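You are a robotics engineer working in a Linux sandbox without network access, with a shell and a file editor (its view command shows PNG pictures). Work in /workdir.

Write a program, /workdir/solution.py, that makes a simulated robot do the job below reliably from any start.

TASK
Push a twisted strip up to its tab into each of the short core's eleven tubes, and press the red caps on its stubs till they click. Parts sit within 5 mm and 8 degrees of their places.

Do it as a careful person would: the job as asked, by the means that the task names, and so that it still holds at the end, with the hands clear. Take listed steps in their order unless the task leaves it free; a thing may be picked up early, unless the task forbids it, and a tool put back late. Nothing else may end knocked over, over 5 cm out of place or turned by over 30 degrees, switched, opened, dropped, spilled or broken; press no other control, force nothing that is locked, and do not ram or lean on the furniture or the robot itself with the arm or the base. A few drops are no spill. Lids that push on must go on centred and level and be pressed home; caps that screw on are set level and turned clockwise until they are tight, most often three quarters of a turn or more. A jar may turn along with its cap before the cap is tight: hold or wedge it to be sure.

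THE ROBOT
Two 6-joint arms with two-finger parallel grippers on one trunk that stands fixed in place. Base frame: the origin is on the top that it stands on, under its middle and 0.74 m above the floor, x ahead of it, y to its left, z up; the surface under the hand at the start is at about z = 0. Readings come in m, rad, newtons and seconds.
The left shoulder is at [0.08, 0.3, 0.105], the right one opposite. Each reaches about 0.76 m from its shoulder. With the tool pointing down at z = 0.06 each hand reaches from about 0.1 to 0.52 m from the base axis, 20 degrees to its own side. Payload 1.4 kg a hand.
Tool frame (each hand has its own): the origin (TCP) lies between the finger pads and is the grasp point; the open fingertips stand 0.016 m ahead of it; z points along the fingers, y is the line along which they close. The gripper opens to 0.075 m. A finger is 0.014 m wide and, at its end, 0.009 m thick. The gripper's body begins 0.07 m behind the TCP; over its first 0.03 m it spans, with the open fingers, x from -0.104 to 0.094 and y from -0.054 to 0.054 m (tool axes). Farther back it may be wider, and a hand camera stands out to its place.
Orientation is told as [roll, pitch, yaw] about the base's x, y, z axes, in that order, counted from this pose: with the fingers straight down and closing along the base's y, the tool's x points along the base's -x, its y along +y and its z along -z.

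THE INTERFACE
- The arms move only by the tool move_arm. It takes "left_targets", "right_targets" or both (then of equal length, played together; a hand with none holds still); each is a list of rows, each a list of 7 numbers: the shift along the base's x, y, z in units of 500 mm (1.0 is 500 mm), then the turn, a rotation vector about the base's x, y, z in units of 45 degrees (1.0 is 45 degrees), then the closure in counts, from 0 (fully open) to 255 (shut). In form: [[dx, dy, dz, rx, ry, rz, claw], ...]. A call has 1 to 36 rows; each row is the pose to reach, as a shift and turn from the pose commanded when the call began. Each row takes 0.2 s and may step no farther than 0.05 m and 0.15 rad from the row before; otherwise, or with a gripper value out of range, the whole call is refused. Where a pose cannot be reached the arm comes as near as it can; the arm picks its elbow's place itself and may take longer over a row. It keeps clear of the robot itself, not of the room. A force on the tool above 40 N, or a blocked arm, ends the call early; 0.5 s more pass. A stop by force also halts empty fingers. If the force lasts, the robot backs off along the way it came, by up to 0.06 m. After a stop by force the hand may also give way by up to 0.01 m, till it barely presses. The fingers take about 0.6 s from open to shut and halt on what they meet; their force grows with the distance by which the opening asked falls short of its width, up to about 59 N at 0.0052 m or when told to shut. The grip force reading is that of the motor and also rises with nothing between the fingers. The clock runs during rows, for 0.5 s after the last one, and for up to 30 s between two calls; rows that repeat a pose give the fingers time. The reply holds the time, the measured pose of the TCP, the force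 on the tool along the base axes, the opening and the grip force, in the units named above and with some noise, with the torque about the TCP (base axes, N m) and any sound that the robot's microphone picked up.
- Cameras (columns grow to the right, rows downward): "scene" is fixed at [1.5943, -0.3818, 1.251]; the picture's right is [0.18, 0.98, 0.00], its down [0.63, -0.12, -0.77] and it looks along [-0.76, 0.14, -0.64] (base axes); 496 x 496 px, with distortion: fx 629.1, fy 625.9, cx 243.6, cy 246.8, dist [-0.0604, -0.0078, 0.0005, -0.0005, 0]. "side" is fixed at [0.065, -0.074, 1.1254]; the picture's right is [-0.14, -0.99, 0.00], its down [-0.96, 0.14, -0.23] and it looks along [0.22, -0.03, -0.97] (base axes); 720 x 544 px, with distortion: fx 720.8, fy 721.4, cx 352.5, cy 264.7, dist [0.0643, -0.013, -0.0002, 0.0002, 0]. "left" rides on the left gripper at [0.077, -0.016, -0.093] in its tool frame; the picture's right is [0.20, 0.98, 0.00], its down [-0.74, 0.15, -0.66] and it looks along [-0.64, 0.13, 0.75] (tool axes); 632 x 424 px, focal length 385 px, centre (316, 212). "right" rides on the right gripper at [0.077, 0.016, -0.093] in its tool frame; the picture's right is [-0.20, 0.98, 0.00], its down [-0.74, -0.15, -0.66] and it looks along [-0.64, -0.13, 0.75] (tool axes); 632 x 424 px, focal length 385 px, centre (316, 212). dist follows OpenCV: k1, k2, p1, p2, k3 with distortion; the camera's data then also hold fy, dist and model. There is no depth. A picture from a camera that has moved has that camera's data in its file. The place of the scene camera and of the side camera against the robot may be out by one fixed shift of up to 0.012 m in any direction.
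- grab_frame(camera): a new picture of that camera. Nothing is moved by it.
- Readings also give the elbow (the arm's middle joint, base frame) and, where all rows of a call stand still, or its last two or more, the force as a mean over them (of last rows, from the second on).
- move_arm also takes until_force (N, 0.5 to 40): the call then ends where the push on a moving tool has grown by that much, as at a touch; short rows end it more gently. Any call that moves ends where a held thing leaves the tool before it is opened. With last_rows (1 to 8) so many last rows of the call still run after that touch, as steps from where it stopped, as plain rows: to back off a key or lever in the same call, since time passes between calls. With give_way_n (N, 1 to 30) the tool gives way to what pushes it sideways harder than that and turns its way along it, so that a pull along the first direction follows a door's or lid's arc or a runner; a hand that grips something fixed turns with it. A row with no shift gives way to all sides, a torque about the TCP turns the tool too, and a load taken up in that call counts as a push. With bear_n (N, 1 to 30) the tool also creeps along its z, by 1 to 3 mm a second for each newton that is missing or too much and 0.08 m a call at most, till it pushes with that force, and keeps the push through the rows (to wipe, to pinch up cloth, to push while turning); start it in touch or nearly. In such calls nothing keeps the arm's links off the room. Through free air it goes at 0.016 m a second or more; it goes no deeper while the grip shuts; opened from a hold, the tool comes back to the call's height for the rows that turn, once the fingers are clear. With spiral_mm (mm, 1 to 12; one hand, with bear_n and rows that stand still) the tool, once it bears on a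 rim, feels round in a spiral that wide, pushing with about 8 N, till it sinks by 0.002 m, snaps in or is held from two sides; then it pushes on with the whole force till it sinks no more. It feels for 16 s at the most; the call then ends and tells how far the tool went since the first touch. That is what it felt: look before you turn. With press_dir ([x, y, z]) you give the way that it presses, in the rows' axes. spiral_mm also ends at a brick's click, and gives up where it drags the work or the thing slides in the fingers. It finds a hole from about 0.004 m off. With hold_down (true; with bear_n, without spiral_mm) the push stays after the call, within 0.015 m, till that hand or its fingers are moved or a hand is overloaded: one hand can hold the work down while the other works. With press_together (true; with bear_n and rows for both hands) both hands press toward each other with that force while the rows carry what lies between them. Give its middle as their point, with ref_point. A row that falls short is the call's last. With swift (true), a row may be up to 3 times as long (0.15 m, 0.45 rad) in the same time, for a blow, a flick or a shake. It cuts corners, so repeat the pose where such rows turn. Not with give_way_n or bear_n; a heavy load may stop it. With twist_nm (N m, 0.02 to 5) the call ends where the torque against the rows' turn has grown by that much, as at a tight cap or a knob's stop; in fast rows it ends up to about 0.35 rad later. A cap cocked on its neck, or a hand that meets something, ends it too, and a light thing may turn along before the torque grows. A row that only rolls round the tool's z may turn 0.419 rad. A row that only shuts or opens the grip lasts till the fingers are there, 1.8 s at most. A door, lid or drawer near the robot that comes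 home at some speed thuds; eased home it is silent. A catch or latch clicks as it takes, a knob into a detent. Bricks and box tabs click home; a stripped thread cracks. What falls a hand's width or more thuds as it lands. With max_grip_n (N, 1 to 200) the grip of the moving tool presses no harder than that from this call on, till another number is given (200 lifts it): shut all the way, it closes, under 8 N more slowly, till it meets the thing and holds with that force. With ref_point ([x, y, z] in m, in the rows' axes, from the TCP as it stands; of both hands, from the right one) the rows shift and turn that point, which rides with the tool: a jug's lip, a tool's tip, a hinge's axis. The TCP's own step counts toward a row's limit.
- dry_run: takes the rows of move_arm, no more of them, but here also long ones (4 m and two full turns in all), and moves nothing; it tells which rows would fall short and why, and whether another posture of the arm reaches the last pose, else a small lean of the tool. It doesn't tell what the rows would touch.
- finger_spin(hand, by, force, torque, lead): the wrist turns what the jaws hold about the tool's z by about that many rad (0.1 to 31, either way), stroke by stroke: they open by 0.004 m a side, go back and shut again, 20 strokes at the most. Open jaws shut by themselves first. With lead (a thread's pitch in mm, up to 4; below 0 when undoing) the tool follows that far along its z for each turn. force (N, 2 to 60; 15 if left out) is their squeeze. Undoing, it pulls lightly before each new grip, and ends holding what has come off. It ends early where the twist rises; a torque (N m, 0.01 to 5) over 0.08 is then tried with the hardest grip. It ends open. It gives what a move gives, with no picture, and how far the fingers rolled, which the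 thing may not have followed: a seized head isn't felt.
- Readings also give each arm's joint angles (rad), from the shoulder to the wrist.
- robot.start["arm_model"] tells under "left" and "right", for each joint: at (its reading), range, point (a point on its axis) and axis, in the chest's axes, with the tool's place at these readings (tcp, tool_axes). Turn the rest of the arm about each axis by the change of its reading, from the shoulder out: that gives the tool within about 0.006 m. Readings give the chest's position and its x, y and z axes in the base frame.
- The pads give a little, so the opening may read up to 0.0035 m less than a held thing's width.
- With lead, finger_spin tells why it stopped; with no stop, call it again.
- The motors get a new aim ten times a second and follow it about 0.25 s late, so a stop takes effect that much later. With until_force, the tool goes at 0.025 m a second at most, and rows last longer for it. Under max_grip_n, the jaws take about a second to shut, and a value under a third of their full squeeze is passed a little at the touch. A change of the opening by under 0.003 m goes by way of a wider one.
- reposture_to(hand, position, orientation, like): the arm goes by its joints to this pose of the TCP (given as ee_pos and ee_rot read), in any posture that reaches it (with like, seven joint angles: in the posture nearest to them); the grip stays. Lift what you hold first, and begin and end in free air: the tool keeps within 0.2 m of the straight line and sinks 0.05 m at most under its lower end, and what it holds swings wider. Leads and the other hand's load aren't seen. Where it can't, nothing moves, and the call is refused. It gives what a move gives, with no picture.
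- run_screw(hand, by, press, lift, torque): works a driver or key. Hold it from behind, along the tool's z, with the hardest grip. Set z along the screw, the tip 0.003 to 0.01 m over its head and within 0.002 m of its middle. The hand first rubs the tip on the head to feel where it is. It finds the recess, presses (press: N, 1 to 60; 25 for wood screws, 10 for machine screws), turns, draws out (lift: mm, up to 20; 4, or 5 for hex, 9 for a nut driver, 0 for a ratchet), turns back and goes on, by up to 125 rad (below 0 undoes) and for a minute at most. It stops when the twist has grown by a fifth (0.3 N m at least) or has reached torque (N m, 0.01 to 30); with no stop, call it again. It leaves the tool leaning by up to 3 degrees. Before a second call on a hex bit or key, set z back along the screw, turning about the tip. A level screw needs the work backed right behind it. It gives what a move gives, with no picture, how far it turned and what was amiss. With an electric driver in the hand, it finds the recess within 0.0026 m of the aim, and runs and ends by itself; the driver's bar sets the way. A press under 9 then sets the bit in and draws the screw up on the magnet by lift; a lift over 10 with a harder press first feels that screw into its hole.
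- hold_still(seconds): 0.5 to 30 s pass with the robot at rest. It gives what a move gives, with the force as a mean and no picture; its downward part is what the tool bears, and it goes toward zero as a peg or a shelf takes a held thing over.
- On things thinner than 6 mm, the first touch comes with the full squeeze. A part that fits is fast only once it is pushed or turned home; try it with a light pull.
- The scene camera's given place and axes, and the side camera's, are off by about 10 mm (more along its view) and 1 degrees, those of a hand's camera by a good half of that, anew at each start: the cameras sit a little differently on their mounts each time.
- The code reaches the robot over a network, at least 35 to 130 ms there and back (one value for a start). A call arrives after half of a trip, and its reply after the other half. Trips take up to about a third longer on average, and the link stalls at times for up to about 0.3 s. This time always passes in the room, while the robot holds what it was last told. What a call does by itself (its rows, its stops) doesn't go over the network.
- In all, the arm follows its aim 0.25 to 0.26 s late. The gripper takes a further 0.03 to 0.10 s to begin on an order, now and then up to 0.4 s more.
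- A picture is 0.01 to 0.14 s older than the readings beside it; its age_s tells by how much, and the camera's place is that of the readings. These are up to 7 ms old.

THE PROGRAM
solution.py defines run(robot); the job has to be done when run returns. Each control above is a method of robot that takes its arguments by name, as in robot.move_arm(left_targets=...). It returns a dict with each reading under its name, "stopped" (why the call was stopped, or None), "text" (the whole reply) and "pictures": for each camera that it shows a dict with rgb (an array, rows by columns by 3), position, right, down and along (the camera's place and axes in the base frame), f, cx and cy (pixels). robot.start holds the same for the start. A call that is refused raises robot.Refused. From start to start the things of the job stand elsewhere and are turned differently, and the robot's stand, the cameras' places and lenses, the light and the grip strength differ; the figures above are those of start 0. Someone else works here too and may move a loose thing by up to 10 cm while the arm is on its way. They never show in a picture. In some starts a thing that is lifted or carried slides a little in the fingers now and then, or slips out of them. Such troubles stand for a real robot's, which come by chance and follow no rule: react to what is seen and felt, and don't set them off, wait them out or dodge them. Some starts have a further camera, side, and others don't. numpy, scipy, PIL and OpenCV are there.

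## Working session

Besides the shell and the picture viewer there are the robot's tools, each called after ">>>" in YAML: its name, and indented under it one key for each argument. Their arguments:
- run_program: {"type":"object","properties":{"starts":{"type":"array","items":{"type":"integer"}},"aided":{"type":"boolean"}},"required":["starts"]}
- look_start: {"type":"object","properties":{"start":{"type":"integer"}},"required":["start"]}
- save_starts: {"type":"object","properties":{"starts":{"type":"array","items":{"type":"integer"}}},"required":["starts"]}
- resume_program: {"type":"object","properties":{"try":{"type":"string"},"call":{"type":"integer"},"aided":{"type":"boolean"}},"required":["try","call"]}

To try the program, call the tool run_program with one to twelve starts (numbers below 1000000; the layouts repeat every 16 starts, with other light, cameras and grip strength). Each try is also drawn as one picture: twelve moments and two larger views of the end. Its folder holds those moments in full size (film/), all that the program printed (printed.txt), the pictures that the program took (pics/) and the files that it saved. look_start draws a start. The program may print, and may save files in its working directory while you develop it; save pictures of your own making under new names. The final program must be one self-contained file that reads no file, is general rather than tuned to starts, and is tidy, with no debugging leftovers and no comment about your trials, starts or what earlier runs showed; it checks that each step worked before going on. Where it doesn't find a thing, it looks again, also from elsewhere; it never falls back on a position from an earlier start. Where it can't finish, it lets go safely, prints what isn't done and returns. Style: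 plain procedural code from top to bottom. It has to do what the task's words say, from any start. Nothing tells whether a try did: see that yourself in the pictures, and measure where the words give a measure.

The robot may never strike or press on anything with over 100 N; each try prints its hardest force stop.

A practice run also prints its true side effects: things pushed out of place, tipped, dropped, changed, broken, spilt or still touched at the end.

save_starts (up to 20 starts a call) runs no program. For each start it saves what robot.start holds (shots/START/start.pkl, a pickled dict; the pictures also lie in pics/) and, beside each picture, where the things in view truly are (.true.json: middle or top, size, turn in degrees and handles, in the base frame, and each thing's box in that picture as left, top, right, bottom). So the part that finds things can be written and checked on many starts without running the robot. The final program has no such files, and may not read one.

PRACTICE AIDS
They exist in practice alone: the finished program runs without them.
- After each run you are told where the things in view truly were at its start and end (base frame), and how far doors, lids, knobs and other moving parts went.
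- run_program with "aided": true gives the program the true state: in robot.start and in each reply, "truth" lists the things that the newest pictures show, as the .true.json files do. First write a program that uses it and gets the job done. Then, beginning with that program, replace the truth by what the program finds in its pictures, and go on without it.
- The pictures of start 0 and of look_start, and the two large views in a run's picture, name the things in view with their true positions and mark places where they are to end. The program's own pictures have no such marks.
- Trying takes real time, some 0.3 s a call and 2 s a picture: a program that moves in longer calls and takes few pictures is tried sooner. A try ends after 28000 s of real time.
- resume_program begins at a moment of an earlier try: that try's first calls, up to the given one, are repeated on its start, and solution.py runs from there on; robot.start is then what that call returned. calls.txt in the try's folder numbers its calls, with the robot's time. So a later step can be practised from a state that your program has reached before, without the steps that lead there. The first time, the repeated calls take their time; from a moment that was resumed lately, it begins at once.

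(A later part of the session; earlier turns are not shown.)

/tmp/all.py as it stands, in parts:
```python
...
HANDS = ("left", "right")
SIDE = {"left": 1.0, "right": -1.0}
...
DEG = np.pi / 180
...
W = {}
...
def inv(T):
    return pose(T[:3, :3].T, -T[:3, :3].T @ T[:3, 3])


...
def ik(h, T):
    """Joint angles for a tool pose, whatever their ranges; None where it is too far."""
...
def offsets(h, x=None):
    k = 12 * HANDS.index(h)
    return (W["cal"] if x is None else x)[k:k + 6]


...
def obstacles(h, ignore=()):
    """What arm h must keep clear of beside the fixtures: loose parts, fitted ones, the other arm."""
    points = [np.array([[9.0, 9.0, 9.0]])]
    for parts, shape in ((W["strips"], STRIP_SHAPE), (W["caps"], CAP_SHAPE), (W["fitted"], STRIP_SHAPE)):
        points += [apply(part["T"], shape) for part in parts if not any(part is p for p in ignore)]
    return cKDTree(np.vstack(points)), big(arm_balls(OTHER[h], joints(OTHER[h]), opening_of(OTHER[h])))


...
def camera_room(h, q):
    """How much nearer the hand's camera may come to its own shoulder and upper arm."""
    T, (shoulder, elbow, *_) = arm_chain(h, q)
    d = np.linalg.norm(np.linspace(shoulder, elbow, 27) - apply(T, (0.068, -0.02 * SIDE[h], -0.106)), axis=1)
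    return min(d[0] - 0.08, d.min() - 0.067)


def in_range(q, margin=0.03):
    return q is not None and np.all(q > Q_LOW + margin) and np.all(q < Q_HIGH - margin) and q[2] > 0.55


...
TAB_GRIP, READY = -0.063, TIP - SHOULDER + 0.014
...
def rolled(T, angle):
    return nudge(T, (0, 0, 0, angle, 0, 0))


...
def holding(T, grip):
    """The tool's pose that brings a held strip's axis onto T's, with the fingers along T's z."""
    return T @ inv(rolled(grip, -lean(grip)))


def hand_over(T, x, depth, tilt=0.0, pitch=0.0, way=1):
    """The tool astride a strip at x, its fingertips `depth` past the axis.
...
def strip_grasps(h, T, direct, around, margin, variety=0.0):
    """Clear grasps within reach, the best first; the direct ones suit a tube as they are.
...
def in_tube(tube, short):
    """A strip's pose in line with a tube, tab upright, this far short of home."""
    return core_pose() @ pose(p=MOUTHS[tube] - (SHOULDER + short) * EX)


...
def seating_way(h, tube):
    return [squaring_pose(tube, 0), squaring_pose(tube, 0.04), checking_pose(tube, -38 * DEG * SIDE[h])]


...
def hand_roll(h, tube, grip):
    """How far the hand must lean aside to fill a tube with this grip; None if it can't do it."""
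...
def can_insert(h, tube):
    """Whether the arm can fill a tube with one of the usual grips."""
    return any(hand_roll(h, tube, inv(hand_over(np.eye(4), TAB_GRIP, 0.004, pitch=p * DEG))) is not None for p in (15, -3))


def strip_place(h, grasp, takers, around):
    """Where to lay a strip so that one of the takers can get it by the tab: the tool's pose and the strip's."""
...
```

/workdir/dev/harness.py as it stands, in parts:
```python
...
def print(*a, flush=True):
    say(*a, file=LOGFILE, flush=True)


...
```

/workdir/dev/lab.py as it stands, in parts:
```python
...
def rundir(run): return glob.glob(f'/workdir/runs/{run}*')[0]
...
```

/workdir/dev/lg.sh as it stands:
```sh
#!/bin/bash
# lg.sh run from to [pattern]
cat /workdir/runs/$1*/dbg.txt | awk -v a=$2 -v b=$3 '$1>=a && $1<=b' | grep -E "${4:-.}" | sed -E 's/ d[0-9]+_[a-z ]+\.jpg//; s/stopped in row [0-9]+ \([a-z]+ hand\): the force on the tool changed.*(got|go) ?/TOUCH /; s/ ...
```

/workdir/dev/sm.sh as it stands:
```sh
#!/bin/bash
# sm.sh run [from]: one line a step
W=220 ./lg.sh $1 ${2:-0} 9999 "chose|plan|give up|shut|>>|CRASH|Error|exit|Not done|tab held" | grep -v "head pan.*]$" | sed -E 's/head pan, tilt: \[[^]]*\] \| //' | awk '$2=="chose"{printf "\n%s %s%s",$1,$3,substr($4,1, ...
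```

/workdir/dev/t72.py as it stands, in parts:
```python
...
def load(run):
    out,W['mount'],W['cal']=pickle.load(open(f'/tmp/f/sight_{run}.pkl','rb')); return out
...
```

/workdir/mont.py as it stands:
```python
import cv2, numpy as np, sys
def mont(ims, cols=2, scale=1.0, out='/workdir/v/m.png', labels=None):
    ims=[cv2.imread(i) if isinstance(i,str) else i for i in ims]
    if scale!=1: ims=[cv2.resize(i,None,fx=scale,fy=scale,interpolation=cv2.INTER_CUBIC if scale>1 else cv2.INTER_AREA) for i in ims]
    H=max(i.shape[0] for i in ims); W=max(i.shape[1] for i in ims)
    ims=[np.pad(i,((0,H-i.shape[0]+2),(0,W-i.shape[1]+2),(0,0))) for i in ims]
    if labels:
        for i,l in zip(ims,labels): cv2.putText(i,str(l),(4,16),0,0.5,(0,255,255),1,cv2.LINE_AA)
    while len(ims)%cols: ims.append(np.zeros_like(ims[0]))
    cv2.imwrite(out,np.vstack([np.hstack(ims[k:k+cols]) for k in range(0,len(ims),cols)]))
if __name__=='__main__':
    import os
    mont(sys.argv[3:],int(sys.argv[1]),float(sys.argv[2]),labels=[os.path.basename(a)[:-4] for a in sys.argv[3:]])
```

>>> run_program:
  starts: [33,20,26,30,31,38,41,43]
  aided: true

```text
start 33: the program ran to its end; ended at 977 s after 625 calls; force stops 0; side effects: none; picture: runs/034_start33/film.png
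truly, at the start (base frame, m): tabbed strip middle [0.324, 0.162, 0.029], turned 119.0 degrees; tabbed strip middle [0.276, 0.272, 0.024], turned 25.0 degrees; tabbed strip middle [0.332, 0.363, 0.009], turned 12.0 degrees; tabbed strip middle [0.345, -0.107, 0.009], turned -84.0 degrees; tabbed strip middle [0.238, 0.045, 0.009], turned 20.0 degrees; tabbed strip middle [0.22, -0.066, 0.01], turned 12.0 degrees; tabbed strip middle [0.211, -0.21, 0.01], turned 141.0 degrees; tabbed strip middle [0.359, -0.357, 0.03], turned 0.0 degrees; tabbed strip middle [0.359, -0.39, 0.03], turned 0.0 degrees; tabbed strip middle [0.363, -0.518, 0.011], turned 113.0 degrees; tabbed strip middle [0.205, -0.342, 0.01], turned 42.0 degrees; red dust cap middle [0.448, 0.174, 0.01], turned -25.0 degrees; red dust cap middle [0.234, -0.117, 0.01], turned 1.0 degrees; leaflet middle [0.633, -0.081, 0.133], turned -91.0 degrees
truly, at the end (base frame, m): tabbed strip middle [0.409, -0.189, 0.043], turned 0.0 degrees; tabbed strip middle [0.408, -0.021, 0.043], turned 0.0 degrees; tabbed strip middle [0.409, 0.035, 0.043], turned 0.0 degrees; tabbed strip middle [0.409, 0.007, 0.043], turned 0.0 degrees; tabbed strip middle [0.409, -0.077, 0.043], turned 0.0 degrees; tabbed strip middle [0.409, -0.049, 0.043], turned 0.0 degrees; tabbed strip middle [0.409, -0.105, 0.043], turned 1.0 degrees; tabbed strip middle [0.409, -0.161, 0.043], turned 0.0 degrees; tabbed strip middle [0.409, -0.134, 0.043], turned 0.0 degrees; tabbed strip middle [0.409, -0.217, 0.043], turned 0.0 degrees; tabbed strip middle [0.409, -0.245, 0.043], turned 0.0 degrees; red dust cap middle [0.415, 0.03, 0.081], turned -24.0 degrees; red dust cap middle [0.415, -0.24, 0.081], turned -29.0 degrees

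start 20: the program ran to its end; ended at 952 s after 593 calls; force stops 0; side effects: none; picture: runs/034_start20/film.png
truly, at the start (base frame, m): tabbed strip middle [0.359, 0.377, 0.03], turned 0.0 degrees; tabbed strip middle [0.359, 0.344, 0.03], turned 0.0 degrees; tabbed strip middle [0.326, 0.483, 0.009], turned 49.0 degrees; tabbed strip middle [0.216, 0.361, 0.009], turned 91.0 degrees; tabbed strip middle [0.281, 0.038, 0.009], turned -15.0 degrees; tabbed strip middle [0.191, 0.169, 0.009], turned 61.0 degrees; tabbed strip middle [0.291, -0.174, 0.01], turned -178.0 degrees; tabbed strip middle [0.359, -0.257, 0.03], turned 0.0 degrees; tabbed strip middle [0.303, -0.083, 0.01], turned -129.0 degrees; tabbed strip middle [0.347, -0.412, 0.01], turned 6.0 degrees; tabbed strip middle [0.359, -0.356, 0.03], turned 0.0 degrees; red dust cap middle [0.33, 0.121, 0.01], turned -37.0 degrees; red dust cap middle [0.2, -0.138, 0.01], turned 11.0 degrees; leaflet middle [0.639, -0.005, 0.133], turned -90.0 degrees
truly, at the end (base frame, m): tabbed strip middle [0.409, 0.107, 0.043], turned 0.0 degrees; tabbed strip middle [0.409, 0.079, 0.043], turned 0.0 degrees; tabbed strip middle [0.409, 0.135, 0.043], turned 0.0 degrees; tabbed strip middle [0.409, 0.022, 0.043], turned 0.0 degrees; tabbed strip middle [0.409, 0.052, 0.043], turned 0.0 degrees; tabbed strip middle [0.409, -0.006, 0.043], turned 0.0 degrees; tabbed strip middle [0.407, -0.145, 0.043], turned 0.0 degrees; tabbed strip middle [0.409, -0.033, 0.043], turned 0.0 degrees; tabbed strip middle [0.409, -0.118, 0.043], turned 0.0 degrees; tabbed strip middle [0.407, -0.089, 0.043], turned 0.0 degrees; tabbed strip middle [0.408, -0.061, 0.043], turned 0.0 degrees; red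 dust cap middle [0.415, -0.14, 0.081], turned -71.0 degrees; red dust cap middle [0.415, 0.13, 0.081], turned -1.0 degrees

start 26: the program ran to its end; ended at 1235 s after 658 calls; force stops 0; side effects: none; picture: runs/034_start26/film.png
truly, at the start (base frame, m): tabbed strip middle [0.206, 0.36, 0.009], turned -103.0 degrees; tabbed strip middle [0.353, 0.342, 0.009], turned -1.0 degrees; tabbed strip middle [0.162, 0.148, 0.009], turned 86.0 degrees; tabbed strip middle [0.365, 0.214, 0.026], turned 178.0 degrees; tabbed strip middle [0.309, 0.145, 0.03], turned 0.0 degrees; tabbed strip middle [0.309, 0.112, 0.03], turned 0.0 degrees; tabbed strip middle [0.145, -0.037, 0.009], turned 152.0 degrees; tabbed strip middle [0.204, -0.111, 0.009], turned 167.0 degrees; tabbed strip middle [0.267, -0.031, 0.01], turned 104.0 degrees; tabbed strip middle [0.236, -0.237, 0.01], turned 44.0 degrees; tabbed strip middle [0.303, -0.541, 0.01], turned -163.0 degrees; red dust cap middle [0.158, -0.08, 0.01], turned 65.0 degrees; red dust cap middle [0.251, -0.158, 0.01], turned 162.0 degrees; leaflet middle [0.586, -0.112, 0.133], turned -90.0 degrees
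truly, at the end (base frame, m): tabbed strip middle [0.359, -0.216, 0.043], turned -1.0 degrees; tabbed strip middle [0.359, 0.008, 0.043], turned 0.0 degrees; tabbed strip middle [0.356, -0.105, 0.043], turned -2.0 degrees; tabbed strip middle [0.359, -0.132, 0.043], turned -1.0 degrees; tabbed strip middle [0.359, -0.021, 0.043], turned 0.0 degrees; tabbed strip middle [0.359, -0.049, 0.043], turned 0.0 degrees; tabbed strip middle [0.359, -0.077, 0.043], turned 1.0 degrees; tabbed strip middle [0.357, -0.16, 0.043], turned 0.0 degrees; tabbed strip middle [0.359, 0.035, 0.043], turned 0.0 degrees; tabbed strip middle [0.236, -0.237, 0.01], turned 44.0 degrees; tabbed strip middle [0.357, -0.188, 0.043], turned -1.0 degrees; red dust cap middle [0.365, 0.03, 0.081], turned 45.0 degrees; red dust cap middle [0.365, -0.24, 0.081], turned 155.0 degrees; leaflet middle [0.586, -0.112, 0.133], turned -90.0 degrees

start 30: the program ran to its end; ended at 1011 s after 599 calls; force stops 0; side effects: none; picture: runs/034_start30/film.png
truly, at the start (base frame, m): tabbed strip middle [0.359, 0.377, 0.03], turned 0.0 degrees; tabbed strip middle [0.359, 0.344, 0.03], turned 0.0 degrees; tabbed strip middle [0.295, 0.472, 0.009], turned 81.0 degrees; tabbed strip middle [0.359, 0.278, 0.03], turned 0.0 degrees; tabbed strip middle [0.217, 0.075, 0.009], turned -118.0 degrees; tabbed strip middle [0.248, 0.301, 0.009], turned -91.0 degrees; tabbed strip middle [0.177, -0.194, 0.009], turned -154.0 degrees; tabbed strip middle [0.413, -0.399, 0.009], turned 13.0 degrees; tabbed strip middle [0.303, -0.082, 0.01], turned 42.0 degrees; tabbed strip middle [0.359, -0.323, 0.03], turned 0.0 degrees; tabbed strip middle [0.359, -0.356, 0.03], turned 0.0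 degrees; red dust cap middle [0.287, -0.048, 0.01], turned -115.0 degrees; red dust cap middle [0.301, 0.007, 0.01], turned -5.0 degrees; leaflet middle [0.636, -0.007, 0.133], turned -90.0 degrees
truly, at the end (base frame, m): tabbed strip middle [0.409, 0.107, 0.043], turned 0.0 degrees; tabbed strip middle [0.409, 0.135, 0.043], turned 0.0 degrees; tabbed strip middle [0.409, -0.145, 0.043], turned 0.0 degrees; tabbed strip middle [0.409, 0.079, 0.043], turned 0.0 degrees; tabbed strip middle [0.409, -0.005, 0.043], turned 0.0 degrees; tabbed strip middle [0.409, -0.089, 0.043], turned 0.0 degrees; tabbed strip middle [0.409, -0.117, 0.043], turned 0.0 degrees; tabbed strip middle [0.409, -0.061, 0.043], turned 0.0 degrees; tabbed strip middle [0.407, 0.023, 0.043], turned 0.0 degrees; tabbed strip middle [0.409, 0.051, 0.043], turned 0.0 degrees; tabbed strip middle [0.409, -0.033, 0.043], turned 0.0 degrees; red dust cap middle [0.415, -0.14, 0.081], turned -154.0 degrees; red dust cap middle [0.415, 0.13, 0.081], turned 9.0 degrees

start 31: the program ran to its end; ended at 1256 s after 724 calls; force stops 0; side effects: none; picture: runs/034_start31/film.png
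truly, at the start (base frame, m): tabbed strip middle [0.327, 0.544, 0.009], turned 29.0 degrees; tabbed strip middle [0.294, 0.228, 0.009], turned -4.0 degrees; tabbed strip middle [0.359, 0.361, 0.03], turned 0.0 degrees; tabbed strip middle [0.226, 0.156, 0.009], turned -17.0 degrees; tabbed strip middle [0.359, 0.295, 0.03], turned 0.0 degrees; tabbed strip middle [0.216, 0.334, 0.009], turned -71.0 degrees; tabbed strip middle [0.201, 0.045, 0.009], turned 170.0 degrees; tabbed strip middle [0.275, -0.176, 0.023], turned 168.0 degrees; tabbed strip middle [0.363, -0.411, 0.01], turned -84.0 degrees; tabbed strip middle [0.226, -0.275, 0.009], turned -112.0 degrees; tabbed strip middle [0.289, -0.098, 0.009], turned -154.0 degrees; red dust cap middle [0.301, 0.182, 0.01], turned 83.0 degrees; red dust cap middle [0.27, 0.004, 0.01], turned 121.0 degrees; leaflet middle [0.639, 0.045, 0.133], turned -90.0 degrees
truly, at the end (base frame, m): tabbed strip middle [0.408, 0.185, 0.042], turned 1.0 degrees; tabbed strip middle [0.409, -0.011, 0.043], turned -1.0 degrees; tabbed strip middle [0.409, 0.157, 0.043], turned -1.0 degrees; tabbed strip middle [0.409, 0.073, 0.043], turned -1.0 degrees; tabbed strip middle [0.408, 0.101, 0.043], turned 0.0 degrees; tabbed strip middle [0.409, 0.129, 0.043], turned 0.0 degrees; tabbed strip middle [0.409, -0.095, 0.043], turned 0.0 degrees; tabbed strip middle [0.409, -0.039, 0.043], turned 0.0 degrees; tabbed strip middle [0.409, 0.045, 0.043], turned 0.0 degrees; tabbed strip middle [0.407, -0.067, 0.043], turned 0.0 degrees; tabbed strip middle [0.409, 0.016, 0.043], turned 0.0 degrees; red dust cap middle [0.415, 0.18, 0.081], turned 100.0 degrees; red dust cap middle [0.415, -0.09, 0.081], turned 93.0 degrees

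start 38: the program ran to its end; ended at 1890 s after 1134 calls; force stops 0; side effects: none; picture: runs/034_start38/film.png
truly, at the start (base frame, m): tabbed strip middle [0.37, 0.295, 0.013], turned -104.0 degrees; tabbed strip middle [0.359, 0.194, 0.03], turned 0.0 degrees; tabbed strip middle [0.303, 0.316, 0.009], turned 117.0 degrees; tabbed strip middle [0.359, 0.128, 0.03], turned 0.0 degrees; tabbed strip middle [0.231, 0.015, 0.009], turned -46.0 degrees; tabbed strip middle [0.323, 0.024, 0.015], turned 85.0 degrees; tabbed strip middle [0.289, -0.105, 0.009], turned 178.0 degrees; tabbed strip middle [0.359, -0.407, 0.03], turned 0.0 degrees; tabbed strip middle [0.293, -0.598, 0.009], turned -146.0 degrees; tabbed strip middle [0.359, -0.473, 0.03], turned 0.0 degrees; tabbed strip middle [0.275, -0.283, 0.01], turned -129.0 degrees; red dust cap middle [0.198, -0.155, 0.01], turned -161.0 degrees; red dust cap middle [0.228, -0.416, 0.01], turned -140.0 degrees; leaflet middle [0.627, -0.171, 0.133], turned -92.0 degrees
truly, at the end (base frame, m): tabbed strip middle [0.409, -0.155, 0.043], turned 0.0 degrees; tabbed strip middle [0.409, -0.266, 0.043], turned 0.0 degrees; tabbed strip middle [0.408, -0.296, 0.043], turned 0.0 degrees; tabbed strip middle [0.409, -0.042, 0.043], turned 0.0 degrees; tabbed strip middle [0.407, -0.071, 0.043], turned 0.0 degrees; tabbed strip middle [0.409, -0.015, 0.043], turned 0.0 degrees; tabbed strip middle [0.409, -0.239, 0.043], turned 0.0 degrees; tabbed strip middle [0.408, -0.099, 0.043], turned 0.0 degrees; tabbed strip middle [0.409, -0.211, 0.043], turned 0.0 degrees; tabbed strip middle [0.407, -0.126, 0.043], turned 0.0 degrees; tabbed strip middle [0.409, -0.183, 0.043], turned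 0.0 degrees; red dust cap middle [0.415, -0.02, 0.081], turned -175.0 degrees; red dust cap middle [0.415, -0.29, 0.081], turned -139.0 degrees; leaflet middle [0.627, -0.171, 0.133], turned -92.0 degrees

start 41: the program ran to its end; ended at 971 s after 603 calls; force stops 0; side effects: none; picture: runs/034_start41/film.png
truly, at the start (base frame, m): tabbed strip middle [0.272, 0.293, 0.009], turned -48.0 degrees; tabbed strip middle [0.326, 0.54, 0.022], turned 22.0 degrees; tabbed strip middle [0.359, 0.461, 0.03], turned 0.0 degrees; tabbed strip middle [0.323, 0.129, 0.009], turned -55.0 degrees; tabbed strip middle [0.359, 0.395, 0.03], turned 0.0 degrees; tabbed strip middle [0.359, 0.362, 0.03], turned 0.0 degrees; tabbed strip middle [0.359, -0.074, 0.03], turned 0.0 degrees; tabbed strip middle [0.196, -0.028, 0.009], turned 174.0 degrees; tabbed strip middle [0.359, -0.14, 0.03], turned 0.0 degrees; tabbed strip middle [0.385, -0.264, 0.009], turned 12.0 degrees; tabbed strip middle [0.235, -0.263, 0.009], turned -79.0 degrees; red dust cap middle [0.174, 0.019, 0.01], turned -68.0 degrees; red dust cap middle [0.193, 0.104, 0.01], turned -6.0 degrees; leaflet middle [0.628, 0.129, 0.133], turned -91.0 degrees
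truly, at the end (base frame, m): tabbed strip middle [0.409, 0.144, 0.043], turned 0.0 degrees; tabbed strip middle [0.409, 0.284, 0.043], turned 0.0 degrees; tabbed strip middle [0.409, 0.256, 0.043], turned 0.0 degrees; tabbed strip middle [0.409, 0.173, 0.043], turned 0.0 degrees; tabbed strip middle [0.409, 0.228, 0.043], turned 0.0 degrees; tabbed strip middle [0.409, 0.201, 0.043], turned -1.0 degrees; tabbed strip middle [0.409, 0.117, 0.043], turned 0.0 degrees; tabbed strip middle [0.409, 0.006, 0.043], turned 0.0 degrees; tabbed strip middle [0.409, 0.09, 0.043], turned 0.0 degrees; tabbed strip middle [0.409, 0.061, 0.043], turned 0.0 degrees; tabbed strip middle [0.409, 0.034, 0.043], turned 0.0 degrees; red dust cap middle [0.415, 0.01, 0.081], turned -39.0 degrees; red dust cap middle [0.415, 0.28, 0.081], turned 70.0 degrees; leaflet middle [0.628, 0.129, 0.133], turned -91.0 degrees

start 43: the program ran to its end; ended at 1051 s after 645 calls; force stops 0; side effects: none; picture: runs/034_start43/film.png
truly, at the start (base frame, m): tabbed strip middle [0.359, 0.227, 0.03], turned 0.0 degrees; tabbed strip middle [0.359, 0.194, 0.03], turned 0.0 degrees; tabbed strip middle [0.285, 0.324, 0.009], turned 33.0 degrees; tabbed strip middle [0.302, -0.111, 0.009], turned 81.0 degrees; tabbed strip middle [0.359, 0.095, 0.03], turned 0.0 degrees; tabbed strip middle [0.249, 0.08, 0.009], turned -88.0 degrees; tabbed strip middle [0.359, -0.374, 0.03], turned 0.0 degrees; tabbed strip middle [0.244, -0.174, 0.009], turned -125.0 degrees; tabbed strip middle [0.359, -0.44, 0.03], turned 0.0 degrees; tabbed strip middle [0.296, -0.608, 0.009], turned 147.0 degrees; tabbed strip middle [0.216, -0.419, 0.01], turned -114.0 degrees; red dust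 cap middle [0.254, -0.057, 0.01], turned -163.0 degrees; red dust cap middle [0.277, -0.258, 0.01], turned -137.0 degrees; leaflet middle [0.634, -0.073, 0.133], turned -90.0 degrees
truly, at the end (base frame, m): tabbed strip middle [0.409, -0.043, 0.043], turned 0.0 degrees; tabbed strip middle [0.409, -0.071, 0.043], turned 0.0 degrees; tabbed strip middle [0.409, -0.015, 0.043], turned 0.0 degrees; tabbed strip middle [0.409, -0.127, 0.043], turned 1.0 degrees; tabbed strip middle [0.409, -0.099, 0.043], turned 0.0 degrees; tabbed strip middle [0.407, -0.295, 0.043], turned 0.0 degrees; tabbed strip middle [0.409, -0.156, 0.043], turned 0.0 degrees; tabbed strip middle [0.409, -0.239, 0.043], turned 0.0 degrees; tabbed strip middle [0.409, -0.183, 0.043], turned 0.0 degrees; tabbed strip middle [0.409, -0.267, 0.043], turned 0.0 degrees; tabbed strip middle [0.409, -0.211, 0.043], turned 0.0 degrees; red dust cap middle [0.415, -0.29, 0.081], turned 168.0 degrees; red dust cap middle [0.415, -0.02, 0.081], turned -136.0 degrees
```

```bash
cd /workdir/dev; for s in 26 38; do echo == $s; ./sm.sh 034_start$s | cut -c1-200; done; grep -h "broke off" /workdir/runs/034_*/dbg.txt | head
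```

```text
== 26

53 0r (-0.063,-16,5,1,0.005,0.02,15) 0.0008 s s
96 1l (-0.063,24,15,1,0.001,0.023,23) 0.001 s
129 2l (-0.063,0,15,1,0.003,0.015,3) 0.0008 s
161 3l (-0.063,0,15,1,0.001,0.014,1) 0.0008 s
188 4r* (-0.015,0,5,-1,0.007,0.027,-47) 0.008
205 4r (-0.063,8,15,1,0.005,0.029,37) 0.0008 s s
249 5r (-0.063,16,5,1,0.001,0.031,44) 0.001 s
283 6l* (-0.063,0,25,-1,0.007,0.035,-88) 0.0226
301 6r (-0.063,0,15,1,0.005,0.034,-75) 0.0224 s
333 7r (-0.063,-8,15,1,0.003,0.028,-37) 0.0007 s
367 8r* (-0.063,8,15,-1,0.007,0.017,-7) 0.0011
384 8r (-0.063,0,15,1,0.005,0.015,-1) 0.0011 s
434 9l* (-0.063,-8,35,-1,0.001,0.03,-40) 0.0007
448 9r (-0.063,0,15,1,0.005,0.015,-2) 0.0008 s s
491 capN* (30,0,0.046)True 0.0224
603 cap0 (20,30,0.046)False 0.0228 [625 heard: snap ]
630 cap1 (10,15,0.046)False 0.0228 [651 heard: snap ]
Not done: tube 11 from the left has no strip.
== 38

60 0r (-0.063,0,15,1,0.005,0.014,0) 0.001 s s s
121 1l (-0.063,0,15,1,0.001,0.014,0) 0.0006 s s s s s s
214 2r* (0.045,0,5,-1,0.007,0.027,47) 0.0076 [229 TOUCH  ]
232 2l (-0.063,16,5,1,0.003,0.026,30) 0.0007 s
271 3r (-0.063,0,15,1,0.001,0.014,0) 0.0007 s s
312 4r (-0.063,0,15,1,0.001,0.014,0) 0.0008 s
345 5l* (-0.021,0,5,-1,0.007,0.027,-72) 0.0079
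361 5l* (-0.063,0,25,-1,0.007,0.018,11) 0.001
377 5r (-0.063,0,25,1,0.005,0.014,0) 0.001 s s s s s
459 6r* (-0.063,0,25,-1,0.007,0.014,0) 0.001
474 6r (-0.063,0,15,1,0.005,0.014,0) 0.0012 s s s
536 7r*
549 7l* NoneNone
551 7r* (0.051,0,15,1,0.007,0.027,71) 0.0076
569 7r* (-0.063,24,15,-1,0.001,0.023,23) [575 TOUCH  ]
576 7r (-0.063,0,15,1,0.005,0.034,75) 0.0218 s s s
633 8r* (-0.014,40,25,1,0.007,0.027,-39) 0.008 [650 TOUCH  ]
653 8r (-0.063,0,-3,1,0.007,0.034,-73) 0.0017
669 8r* (-0.063,16,25,-1,0.001,0.027,32) [675 TOUCH  ] 0.0009
684 8r (-0.063,0,15,1,0.005,0.014,0) 0.0013 s
715 9r* (-0.063,-8,5,1,0.005,0.024,23) 0.0008 s
775 10r* (-0.063,0,15,1,0.005,0.034,-76) [781 TOUCH  ] 0.0219 [789 TOUCH  ]
792 10r* (-0.063,0,15,1,0.005,0.034,-75) [798 TOUCH  ] 0.022
808 10l* (-0.063,0,15,-1,0.007,0.034,-74) 0.0218
828 10l* (-0.063,0,5,-1,0.007,0.034,-74) 0.0011
847 10l* (-0.063,-8,25,-1,0.005,0.018,9) 0.0009
866 10r (-0.063,8,-3,1,0.005,0.017,-7) 0.0024 GIVEUP@884 True
894 10r (-0.063,0,-3,1,0.005,0.015,-2) 0.0025 [930 TOUCH  ] [931 right OOR: row] GIVEUP@931 True [935 TOUCH  ]
947 10r* (-0.019,-8,25,-1,0.007,0.027,-63) 0.0089 [961 TOUCH  ]
964 10r (-0.063,-16,-3,1,0.003,0.03,-43) 0.0008 s s s s s
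1078 cap0 (20,15,0.046)False 0.0226 [1100 heard: snap ]
1105 cap1 (10,0,0.046)False 0.0226 [1127 heard: snap ]
```

```bash
cd /workdir/dev; W=170 ./lg.sh 034_start26 0 53 "strip|cap|found"; W=170 ./lg.sh 034_start26 480 604 | head -60
```

```text
15 found [0.31,-0.102,0.008] [0.0,0.4,0.1,0.5,-1.6,0.4] 
28 found [0.301,-0.109,-0.015] [-0.6,0.3,-0.0,3.0,1.0,-0.2] 
53   strip [0.292,-0.549,0.011] -164.1 7.416 190 True 
53   strip [0.193,-0.109,0.009] 167.3 -48.88 268 True 
53   strip [0.135,-0.036,0.011] 150.8 45.56 189 True 
53   strip [0.257,-0.014,0.001] 103.2 -2.121 128 True 
53   strip [0.225,-0.241,0.01] 43.02 4.953 277 True 
53   strip [0.305,0.11,0.03] -0.3361 -5.097 255 False 
53   strip [0.36,0.213,0.033] 177.2 -86.77 206 True 
53   strip [0.305,0.144,0.03] -1.076 0.3198 256 True 
53   strip [0.156,0.149,0.011] 85.46 57.07 242 True 
53   strip [0.203,0.348,0.014] 77.1 -33.13 139 False 
53   strip [0.352,0.339,0.01] -2.095 45.2 235 True 
53   cap [0.24,-0.158,0.01] True 
53   cap [0.145,-0.075,0.01] True 
480 tab True 0.911 [-0.3,1.7,-1.5,5.7,-0.0,0.0] [(0.359, 0.043, 5)]
486 tab held True 0.0009 [-0.224,0.384,0.302,-0.149,-0.287,0.189] 
487 squared True [-6.6, -0.2, 12.3] [3.2,-0.8,-1.2,0.1,0.8,-0.2] 
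491 tab True 0.9414 [0.0,0.8,-1.4,-1.0,-0.0,-0.1] [(0.359, 0.043, 2)]
491 sim 876.4 real 800 cpu 127
491 chose cap None right [0.241,-0.163,0.01] True 
494 close True 1.01 [0.241,-0.162,0.01] 1.701e-05 -0.08716
494 plan -0.0007825 (30, 0, 0.046) True 
499 down 0.6072 [0.9,-1.2,0.0] [-2.3, -1.0, 5.5] 
500 at grasp [-0.2,0.8,-1.3,0.1,0.4,-0.2] 
501 shut 0.0224 52.4 True [-0.3,1.0,-1.5,0.2,0.4,-0.3] 
505 down -0.005029 [0.956,0.278,0.0] [-3.7, -1.2, 14.2] 
506 laid [0.214,-0.101,0.009] 7.52 0 0.0224 
508 sim 908.9 real 829 cpu 133
534   strip [0.222,-0.242,0.011] 43.34 2.639 257 True 
534   cap [0.213,-0.101,0.01] True 
534   cap [0.146,-0.073,0.01] True 
534 sim 987.6 real 894 cpu 151
559   strip [0.223,-0.242,0.011] 43.36 4.159 206 True 
559   strip [0.283,-0.159,0.003] 92.32 15.34 125 False 
559   cap [0.212,-0.101,0.01] True 
559   cap [0.145,-0.073,0.01] True 
559 sim 1054.9 real 955 cpu 168
582   strip [0.224,-0.243,0.01] 43.16 1.663 253 True 
582   cap [0.214,-0.101,0.01] True 
582   cap [0.147,-0.073,0.01] True 
582 sim 1125.2 real 1030 cpu 192
582 sim 1125.2 real 1030 cpu 192
584 tab True 0.9039 [0.1,0.2,-1.4,-0.0,-0.0,-0.1] [(0.359, 0.043, 0)]
584 sim 1130.8 real 1036 cpu 193
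586 tab True 0.8796 [0.3,1.1,-1.3,-0.1,0.0,0.0] [(0.359, 0.043, 180)]
586 sim 1132.7 real 1038 cpu 193
589 tab True 0.8934 [0.2,-0.8,-1.4,1.0,-0.0,0.0] [(0.359, 0.043, 0)]
589 sim 1143.4 real 1048 cpu 194
591 tab True 0.9345 [0.0,-0.4,-1.3,1.0,-0.0,-0.1] [(0.359, 0.043, 0)]
591 sim 1145.2 real 1050 cpu 195
593 tab True 0.8981 [-0.1,-1.3,-1.4,-0.7,-0.0,-0.0] [(0.359, 0.043, 179)]
593 sim 1147.0 real 1053 cpu 195
595 tab True 0.8067 [-2.4,1.8,-1.5,-1.4,-0.0,0.0] [(0.356, 0.043, 178)]
595 sim 1148.7 real 1055 cpu 196
597 tab True 0.9394 [-0.2,1.2,-1.5,0.6,-0.0,0.0] [(0.359, 0.043, 180)]
597 sim 1150.5 real 1058 cpu 197
599 tab True 0.9022 [-2.0,0.8,-1.4,0.7,-0.0,-0.0] [(0.357, 0.043, 0)]
599 sim 1152.3 real 1060 cpu 197
601 tab True 0.9064 [-1.7,1.3,-1.5,2.2,-0.0,-0.0] [(0.357, 0.043, 1)]
601 sim 1154.0 real 1062 cpu 198
603 tab True 0.9626 [0.1,0.8,-1.4,-1.2,-0.0,-0.1] [(0.359, 0.043, 2)]
603 sim 1155.8 real 1065 cpu 199
603 chose cap 0 right [0.147,-0.073,0.01] False 
```

```bash
cd /workdir/dev; cat lab.py; cat > /tmp/t.py <<'EOF'
import sys; sys.path.insert(0,'/workdir/dev')
import lab, pickle, itertools, numpy as np
from lab import *
S=lab.S if hasattr(lab,'S') else None
EOF
cat fake.py | head -80
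```

```text
import sys,pickle,glob,os,time; sys.path.insert(0,'/workdir'); sys.path.insert(0,'/workdir/dev')
from mont import mont
src=''.join(open(f).read() for f in sorted(glob.glob('/workdir/dev/p[0-9]*_*.py')))
exec(compile(src,'/tmp/all.py','exec')); open('/tmp/all.py','w').write(src)
np.set_printoptions(precision=3,suppress=True,linewidth=200); SC=np.r_[[1000]*3,[57.3]*3]
def dbg(*a,show=None): print(*[x.round(3) if isinstance(x,np.ndarray) else round(x,4) if isinstance(x,float) else x for x in a])
def rundir(run): return glob.glob(f'/workdir/runs/{run}*')[0]
def restore(run,n):
    e=pickle.load(open(f'{rundir(run)}/pic{n:04d}.pkl','rb')); W.clear(); W.update(e['W']); W['random']=np.random.default_rng(0)
    p=dict(e['p']); p['rgb']=cv2.imdecode(p['rgb'],1)
    class R:
        def grab_frame(s,camera): return {'pictures':{camera:p}}
    W['robot']=R(); v=look(e['c']); v['truth']=e['truth']; v['raw']=p['rgb']; return v
def shots(run): return [int(f[-8:-4]) for f in sorted(glob.glob(rundir(run)+'/pic0*.pkl')+glob.glob(rundir(run)+'/pic1*.pkl'))]
def crop(v,X,r=70,s=4,Ts=(),gamma=0.7,img=None,pts=None):
    c=project(v,np.array(X,float)); M=np.array([[s,0,s*(r-c[0])],[0,s,s*(r-c[1])]])
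    src=v['raw'][:,:,::-1] if img is None else np.dstack([np.clip(img,0,255)]*3)
    im=cv2.warpAffine((255*(src/255)**gamma).astype(np.uint8),M,(2*r*s,2*r*s),flags=cv2.INTER_CUBIC)
    for T in Ts:
        T,me=T if isinstance(T,tuple) else (T,measure_strip)
        P,n,miss,w=me(v,T,1.5)
        for u,m,k in zip(project(v,P,T)@M[:,:2].T+M[:,2],miss,w): cv2.circle(im,tuple(np.round(u*8).astype(int).tolist()),9,(0,0,255) if k<0.3 or abs(m)>1 else (0,255,255),-1,cv2.LINE_AA,3)
    if pts is not None:
        for u in project(v,pts)@M[:,:2].T+M[:,2]: cv2.circle(im,tuple(np.round(u*8).astype(int).tolist()),9,(255,255,0),-1,cv2.LINE_AA,3)
    return im
"""Blind kinematic stand-in for the robot: checks that the planning code runs."""
import sys,pickle,time,json,glob,os; sys.path.insert(0,'/workdir'); os.makedirs('/tmp/f',exist_ok=True); os.chdir('/tmp/f')
import solution as S
from solution import *
print=say
def setup(s):
    st=pickle.load(open(f'/workdir/shots/{s}/start.pkl','rb')); st.pop('pictures_',None)
    tr=json.load(open(sorted(glob.glob(f'/workdir/shots/{s}/pics/*scene*.true.json'))[0]))['things']
    W.update(robot=None, reply=dict(st), random=np.random.default_rng(0), filled=np.zeros(TUBES, bool), strips=[], caps=[], fitted=[], claw=dict.fromkeys(HANDS, 0), aim=dict.fromkeys(HANDS), held=dict.fromkeys(HANDS))
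    start_calibration(st); lf=[t for t in tr if t['name']=='leaflet'][0]['centre']
    rk=[t['centre'] for t in tr if t['name'][0]=='t' and t['tilt']==0][0]
    ys=[rk[1]-np.sign(rk[1]-lf[1])*(0.218+0.033*k) for k in range(6)]
    W['cal'][24:]=rk[0]+0.001,min(ys,key=lambda y:abs(y-lf[1])),0
    for t in tr:
        if t['name'][0]=='t':
            r=t['tilt']*DEG if t['tilt']>3 else 0
            W['strips'].append(dict(T=pose(rot(EZ*t['yaw']*DEG)@rot(EX*r),t['centre']),whole=True,fails=0,support=200))
        if t['name'][0]=='r': W['caps'].append(dict(T=pose(p=t['centre']),whole=True,fails=0))
def put(h,q):
    T=fk(h,q); W['reply'][h+'_ee_pos']=T[:3,3]; W['reply'][h+'_ee_rot']=Rotation.from_matrix(T[:3,:3]@DOWN).as_euler('xyz')
if __name__=='__main__':
  for s in map(int,sys.argv[1:]):
    setup(s); t=time.time()
    for h in HANDS: assert route(h,rest_joints(h)) is not None; put(h,rest_joints(h))
    out=[]
    for _ in range(30):
        if W['filled'].all(): break
        tube=int(np.argmin(W['filled'])); job=choose_strip(tube)
        if job is None: out.append('NONE'); break
        strip,h,g=job; forget(W['strips'],strip)
        if 'place' in g:
            T=g['place'][1]; r=roll_of(T); T=rolled(T,np.sign(r+1e-9)*max(abs(r),48*DEG)-r); T[2,3]=0.009
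            W['strips'].append(dict(T=T,whole=True,fails=0,support=200)); out.append(h[0]+(('e' if abs(g['info'][-1])>55 else 's') if g['info'][0]==TAB_GRIP else 'n')+('-' if g['info'][3]<0 else ''))
        else: W['filled'][tube]=True; W['fitted'].append(dict(T=in_tube(tube,0),tube=tube)); out.append(h[0].upper()+('e' if abs(g['info'][-1])>55 else ''))
    print(s,W['cal'][24:26],' '.join(out),round(time.time()-t),' '.join(''.join(h[0] for h in HANDS if can_insert(h,k)) for k in range(11)),[(x['T'][:3,3],round(heading(x['T'])/DEG),round(roll_of(x['T'])/DEG)) for x in W['strips']])
```

```bash
cd /workdir/dev; cat > /tmp/t.py <<'EOF'
import sys; sys.path.insert(0,'/workdir/dev')
from lab import *
W.update(pickle.load(open(rundir('034_start26')+'/state0534.pkl','rb')))
s=W['strips'][0]; T=s['T']; print(T, s['fails'])
print([ (h,can_insert(h,10)) for h in HANDS])
for h in HANDS:
  around=obstacles(h,[s])
  for direct in (True,False):
    gs=list(strip_grasps(h,T,direct,around,-0.002))
    print(h,direct,len(gs),[g['info'] for g in gs[:8]])
    if direct: print([hand_roll(h,10,g['grip']) for g in gs])
    else:
      for g in gs[:5]: print(strip_place(h,g,['right'],around) is not None)
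for p in (25,15,5,-3,-10):
  G=inv(hand_over(np.eye(4), TAB_GRIP, 0.004, pitch=p * DEG)); print(p,hand_roll('right',10,G))
EOF
python /tmp/t.py
```

```text
[[ 0.727 -0.684  0.065  0.222]
 [ 0.686  0.728 -0.002 -0.242]
 [-0.046  0.046  0.998  0.011]
 [ 0.     0.     0.     1.   ]] 0
[('left', False), ('right', False)]
left True 0 []
[]
left False 0 []
right True 1 [(-0.063, 24, 5, 1, 0.005, 0.023, -21)]
[None]
right False 1 [(-0.063, 24, 5, 1, 0.005, 0.023, -21)]
True
25 None
15 None
5 None
-3 None
-10 None
```

```bash
cd /workdir/dev; cat > /tmp/t.py <<'EOF'
import sys; sys.path.insert(0,'/workdir/dev')
from lab import *
W.update(pickle.load(open(rundir('034_start26')+'/state0534.pkl','rb')))
print(W['cal'][24:], offsets('right')/DEG)
h='right'
def rep(T):
    q=ik(h,T)
    if q is None: return None
    return (q/DEG).round().astype(int).tolist(), in_range(q,0.1), round(camera_room(h,q)*1000), round(camera_room(h,q-offsets(h))*1000)
for tube in (9,10):
  print('tube',tube)
  for T in seating_way(h,tube): print(' seat',rep(T))
  for p in (15,5,-3,-10,-16):
    G=inv(hand_over(np.eye(4), TAB_GRIP, 0.004, pitch=p * DEG))
    for roll in (0,12,24,36,45):
      print(p,roll,[rep(holding(rolled(in_tube(tube, short), roll*DEG*SIDE[h]), G)) for short in (READY+0.005,0.015)])
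EOF
python /tmp/t.py
```

```text
[ 0.301 -0.109 -0.017] [-0.775  0.083  0.153  3.097  1.108 -0.24 ]
tube 9
 seat ([28, -30, 148, 30, 16, 24], np.True_, 42, 51)
 seat ([36, -40, 151, 39, 21, 31], np.True_, 19, 29)
 seat ([19, -16, 122, 62, -4, -18], np.True_, 49, 54)
15 0 [([44, -40, 146, 63, 11, 44], np.True_, 18, 24), ([21, -13, 132, 47, 6, 21], np.True_, 58, 67)]
15 12 [([55, -27, 141, 67, 19, 54], np.True_, 31, 39), ([29, -7, 127, 52, 18, 28], np.True_, 70, 79)]
15 24 [([61, -14, 136, 72, 24, 62], np.True_, 44, 53), ([36, 1, 123, 59, 28, 34], np.True_, 81, 90)]
15 36 [([66, -1, 131, 78, 28, 69], np.True_, 57, 66), ([42, 10, 117, 66, 36, 42], np.True_, 91, 101)]
15 45 [([68, 9, 128, 82, 29, 73], np.False_, 66, 75), ([45, 18, 113, 73, 42, 49], np.True_, 99, 109)]
5 0 [([35, -31, 142, 64, 3, 36], np.True_, 24, 28), ([18, -3, 124, 55, 2, 19], np.True_, 76, 83)]
5 12 [([45, -21, 138, 68, 12, 46], np.True_, 38, 45), ([26, 2, 120, 60, 13, 26], np.True_, 88, 96)]
5 24 [([53, -9, 133, 73, 18, 55], np.True_, 53, 60), ([32, 8, 115, 66, 23, 34], np.True_, 99, 108)]
5 36 [([58, 2, 128, 79, 22, 63], np.True_, 67, 75), ([37, 17, 110, 73, 31, 42], np.True_, 110, 119)]
5 45 [([60, 11, 125, 83, 24, 68], np.False_, 76, 85), ([40, 24, 106, 80, 36, 49], np.True_, 114, 125)]
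-3 0 [([30, -22, 139, 66, -2, 31], np.True_, 30, 33), ([16, 4, 117, 61, -1, 17], np.True_, 90, 97)]
-3 12 [([39, -14, 135, 69, 7, 41], np.True_, 45, 51), ([23, 9, 114, 66, 10, 25], np.True_, 100, 109)]
-3 24 [([47, -5, 131, 74, 14, 51], np.True_, 61, 67), ([29, 15, 109, 71, 19, 33], np.True_, 108, 118)]
-3 36 [([52, 6, 126, 80, 18, 59], np.True_, 75, 82), ([34, 22, 104, 79, 27, 42], np.True_, 115, 125)]
-3 45 [([55, 14, 123, 84, 21, 65], np.False_, 85, 92), ([37, 29, 100, 85, 32, 49], np.False_, 118, 128)]
-10 0 [([26, -15, 137, 67, -5, 27], np.True_, 36, 39), ([15, 11, 112, 67, -3, 16], np.True_, 92, 100)]
-10 12 [([35, -8, 133, 71, 4, 38], np.True_, 52, 56), ([21, 15, 108, 71, 7, 24], np.True_, 102, 110)]
-10 24 [([42, 0, 129, 75, 10, 47], np.True_, 68, 73), ([27, 20, 104, 76, 16, 33], np.True_, 110, 119)]
-10 36 [([47, 10, 124, 81, 15, 56], np.True_, 82, 89), ([31, 27, 99, 83, 23, 42], np.False_, 116, 126)]
-10 45 [([50, 17, 121, 85, 18, 62], np.False_, 92, 99), ([34, 33, 96, 89, 28, 49], np.False_, 119, 129)]
-16 0 [([24, -9, 134, 69, -7, 24], np.True_, 41, 44), ([14, 17, 107, 72, -4, 15], np.True_, 93, 100)]
-16 12 [([32, -3, 131, 72, 1, 35], np.True_, 58, 62), ([20, 20, 104, 76, 5, 23], np.True_, 102, 110)]
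-16 24 [([38, 4, 127, 77, 7, 45], np.True_, 74, 79), ([25, 25, 100, 81, 13, 32], np.True_, 110, 119)]
-16 36 [([43, 13, 123, 82, 12, 54], np.True_, 88, 94), ([29, 31, 95, 87, 21, 42], np.False_, 116, 125)]
-16 45 [([46, 20, 120, 86, 15, 60], np.False_, 98, 105), ([32, 37, 92, 93, 25, 49], np.False_, 119, 128)]
tube 10
 seat ([19, -34, 150, 30, 12, 16], np.True_, 23, 32)
 seat ([25, -46, 153, 39, 15, 22], np.True_, -4, 5)
 seat ([11, -18, 124, 63, -5, -25], np.True_, 48, 51)
15 0 [([33, -46, 148, 66, 8, 33], np.True_, -3, 0), ([14, -15, 133, 47, 4, 14], np.True_, 41, 50)]
15 12 [([47, -34, 144, 69, 19, 47], np.True_, 7, 13), ([23, -11, 130, 51, 17, 21], np.True_, 51, 60)]
15 24 [([56, -21, 141, 73, 25, 57], np.True_, 18, 26), ([31, -3, 127, 56, 28, 29], np.True_, 60, 70)]
15 36 [([62, -7, 137, 77, 29, 65], np.True_, 30, 39), ([37, 5, 123, 62, 37, 37], np.True_, 70, 79)]
15 45 [([65, 3, 134, 80, 31, 70], np.True_, 39, 48), ([41, 13, 119, 69, 43, 44], np.True_, 76, 86)]
5 0 [([25, -35, 144, 66, 2, 26], np.True_, 3, 5), ([12, -5, 125, 55, 1, 13], np.True_, 61, 68)]
5 12 [([38, -26, 141, 69, 12, 39], np.True_, 15, 20), ([20, -1, 123, 58, 13, 21], np.True_, 70, 78)]
5 24 [([47, -15, 138, 73, 20, 50], np.True_, 27, 34), ([27, 5, 119, 63, 23, 29], np.True_, 80, 88)]
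5 36 [([53, -3, 134, 77, 24, 59], np.True_, 40, 48), ([33, 13, 115, 70, 32, 37], np.True_, 89, 98)]
5 45 [([57, 6, 131, 81, 27, 65], np.True_, 49, 57), ([36, 20, 112, 76, 38, 45], np.True_, 97, 105)]
-3 0 [([20, -26, 141, 67, -1, 21], np.True_, 9, 11), ([11, 3, 119, 61, -1, 12], np.True_, 77, 83)]
-3 12 [([32, -19, 138, 70, 8, 34], np.True_, 22, 26), ([18, 6, 116, 64, 10, 20], np.True_, 86, 93)]
-3 24 [([41, -10, 135, 73, 16, 45], np.True_, 35, 41), ([24, 12, 113, 69, 20, 28], np.True_, 94, 103)]
-3 36 [([47, 1, 131, 78, 21, 55], np.True_, 48, 55), ([30, 19, 109, 75, 29, 38], np.True_, 101, 111)]
-3 45 [([51, 9, 128, 82, 23, 62], np.True_, 58, 65), ([33, 25, 106, 81, 34, 45], np.True_, 105, 115)]
-10 0 [([18, -18, 138, 69, -3, 19], np.True_, 16, 17), ([10, 10, 113, 67, -2, 11], np.True_, 81, 89)]
-10 12 [([28, -12, 136, 71, 5, 31], np.True_, 30, 33), ([16, 13, 111, 70, 8, 19], np.True_, 89, 98)]
-10 24 [([36, -4, 133, 75, 12, 42], np.True_, 43, 48), ([22, 17, 108, 74, 17, 28], np.True_, 98, 107)]
-10 36 [([42, 5, 129, 79, 18, 52], np.True_, 56, 62), ([27, 24, 104, 80, 25, 38], np.True_, 104, 114)]
-10 45 [([46, 13, 126, 83, 20, 59], np.False_, 65, 72), ([30, 30, 101, 86, 30, 45], np.False_, 108, 118)]
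-16 0 [([16, -11, 136, 70, -5, 17], np.True_, 18, 23), ([9, 15, 109, 72, -3, 10], np.True_, 82, 90)]
-16 12 [([25, -6, 134, 72, 3, 28], np.True_, 36, 39), ([15, 18, 106, 74, 7, 19], np.True_, 91, 99)]
-16 24 [([33, 1, 131, 76, 10, 39], np.True_, 50, 54), ([20, 22, 103, 79, 15, 28], np.True_, 99, 108)]
-16 36 [([38, 9, 127, 80, 15, 50], np.True_, 63, 68), ([25, 28, 100, 84, 23, 38], np.False_, 105, 115)]
-16 45 [([42, 16, 125, 84, 18, 57], np.False_, 72, 78), ([28, 33, 97, 89, 28, 46], np.False_, 109, 119)]
```

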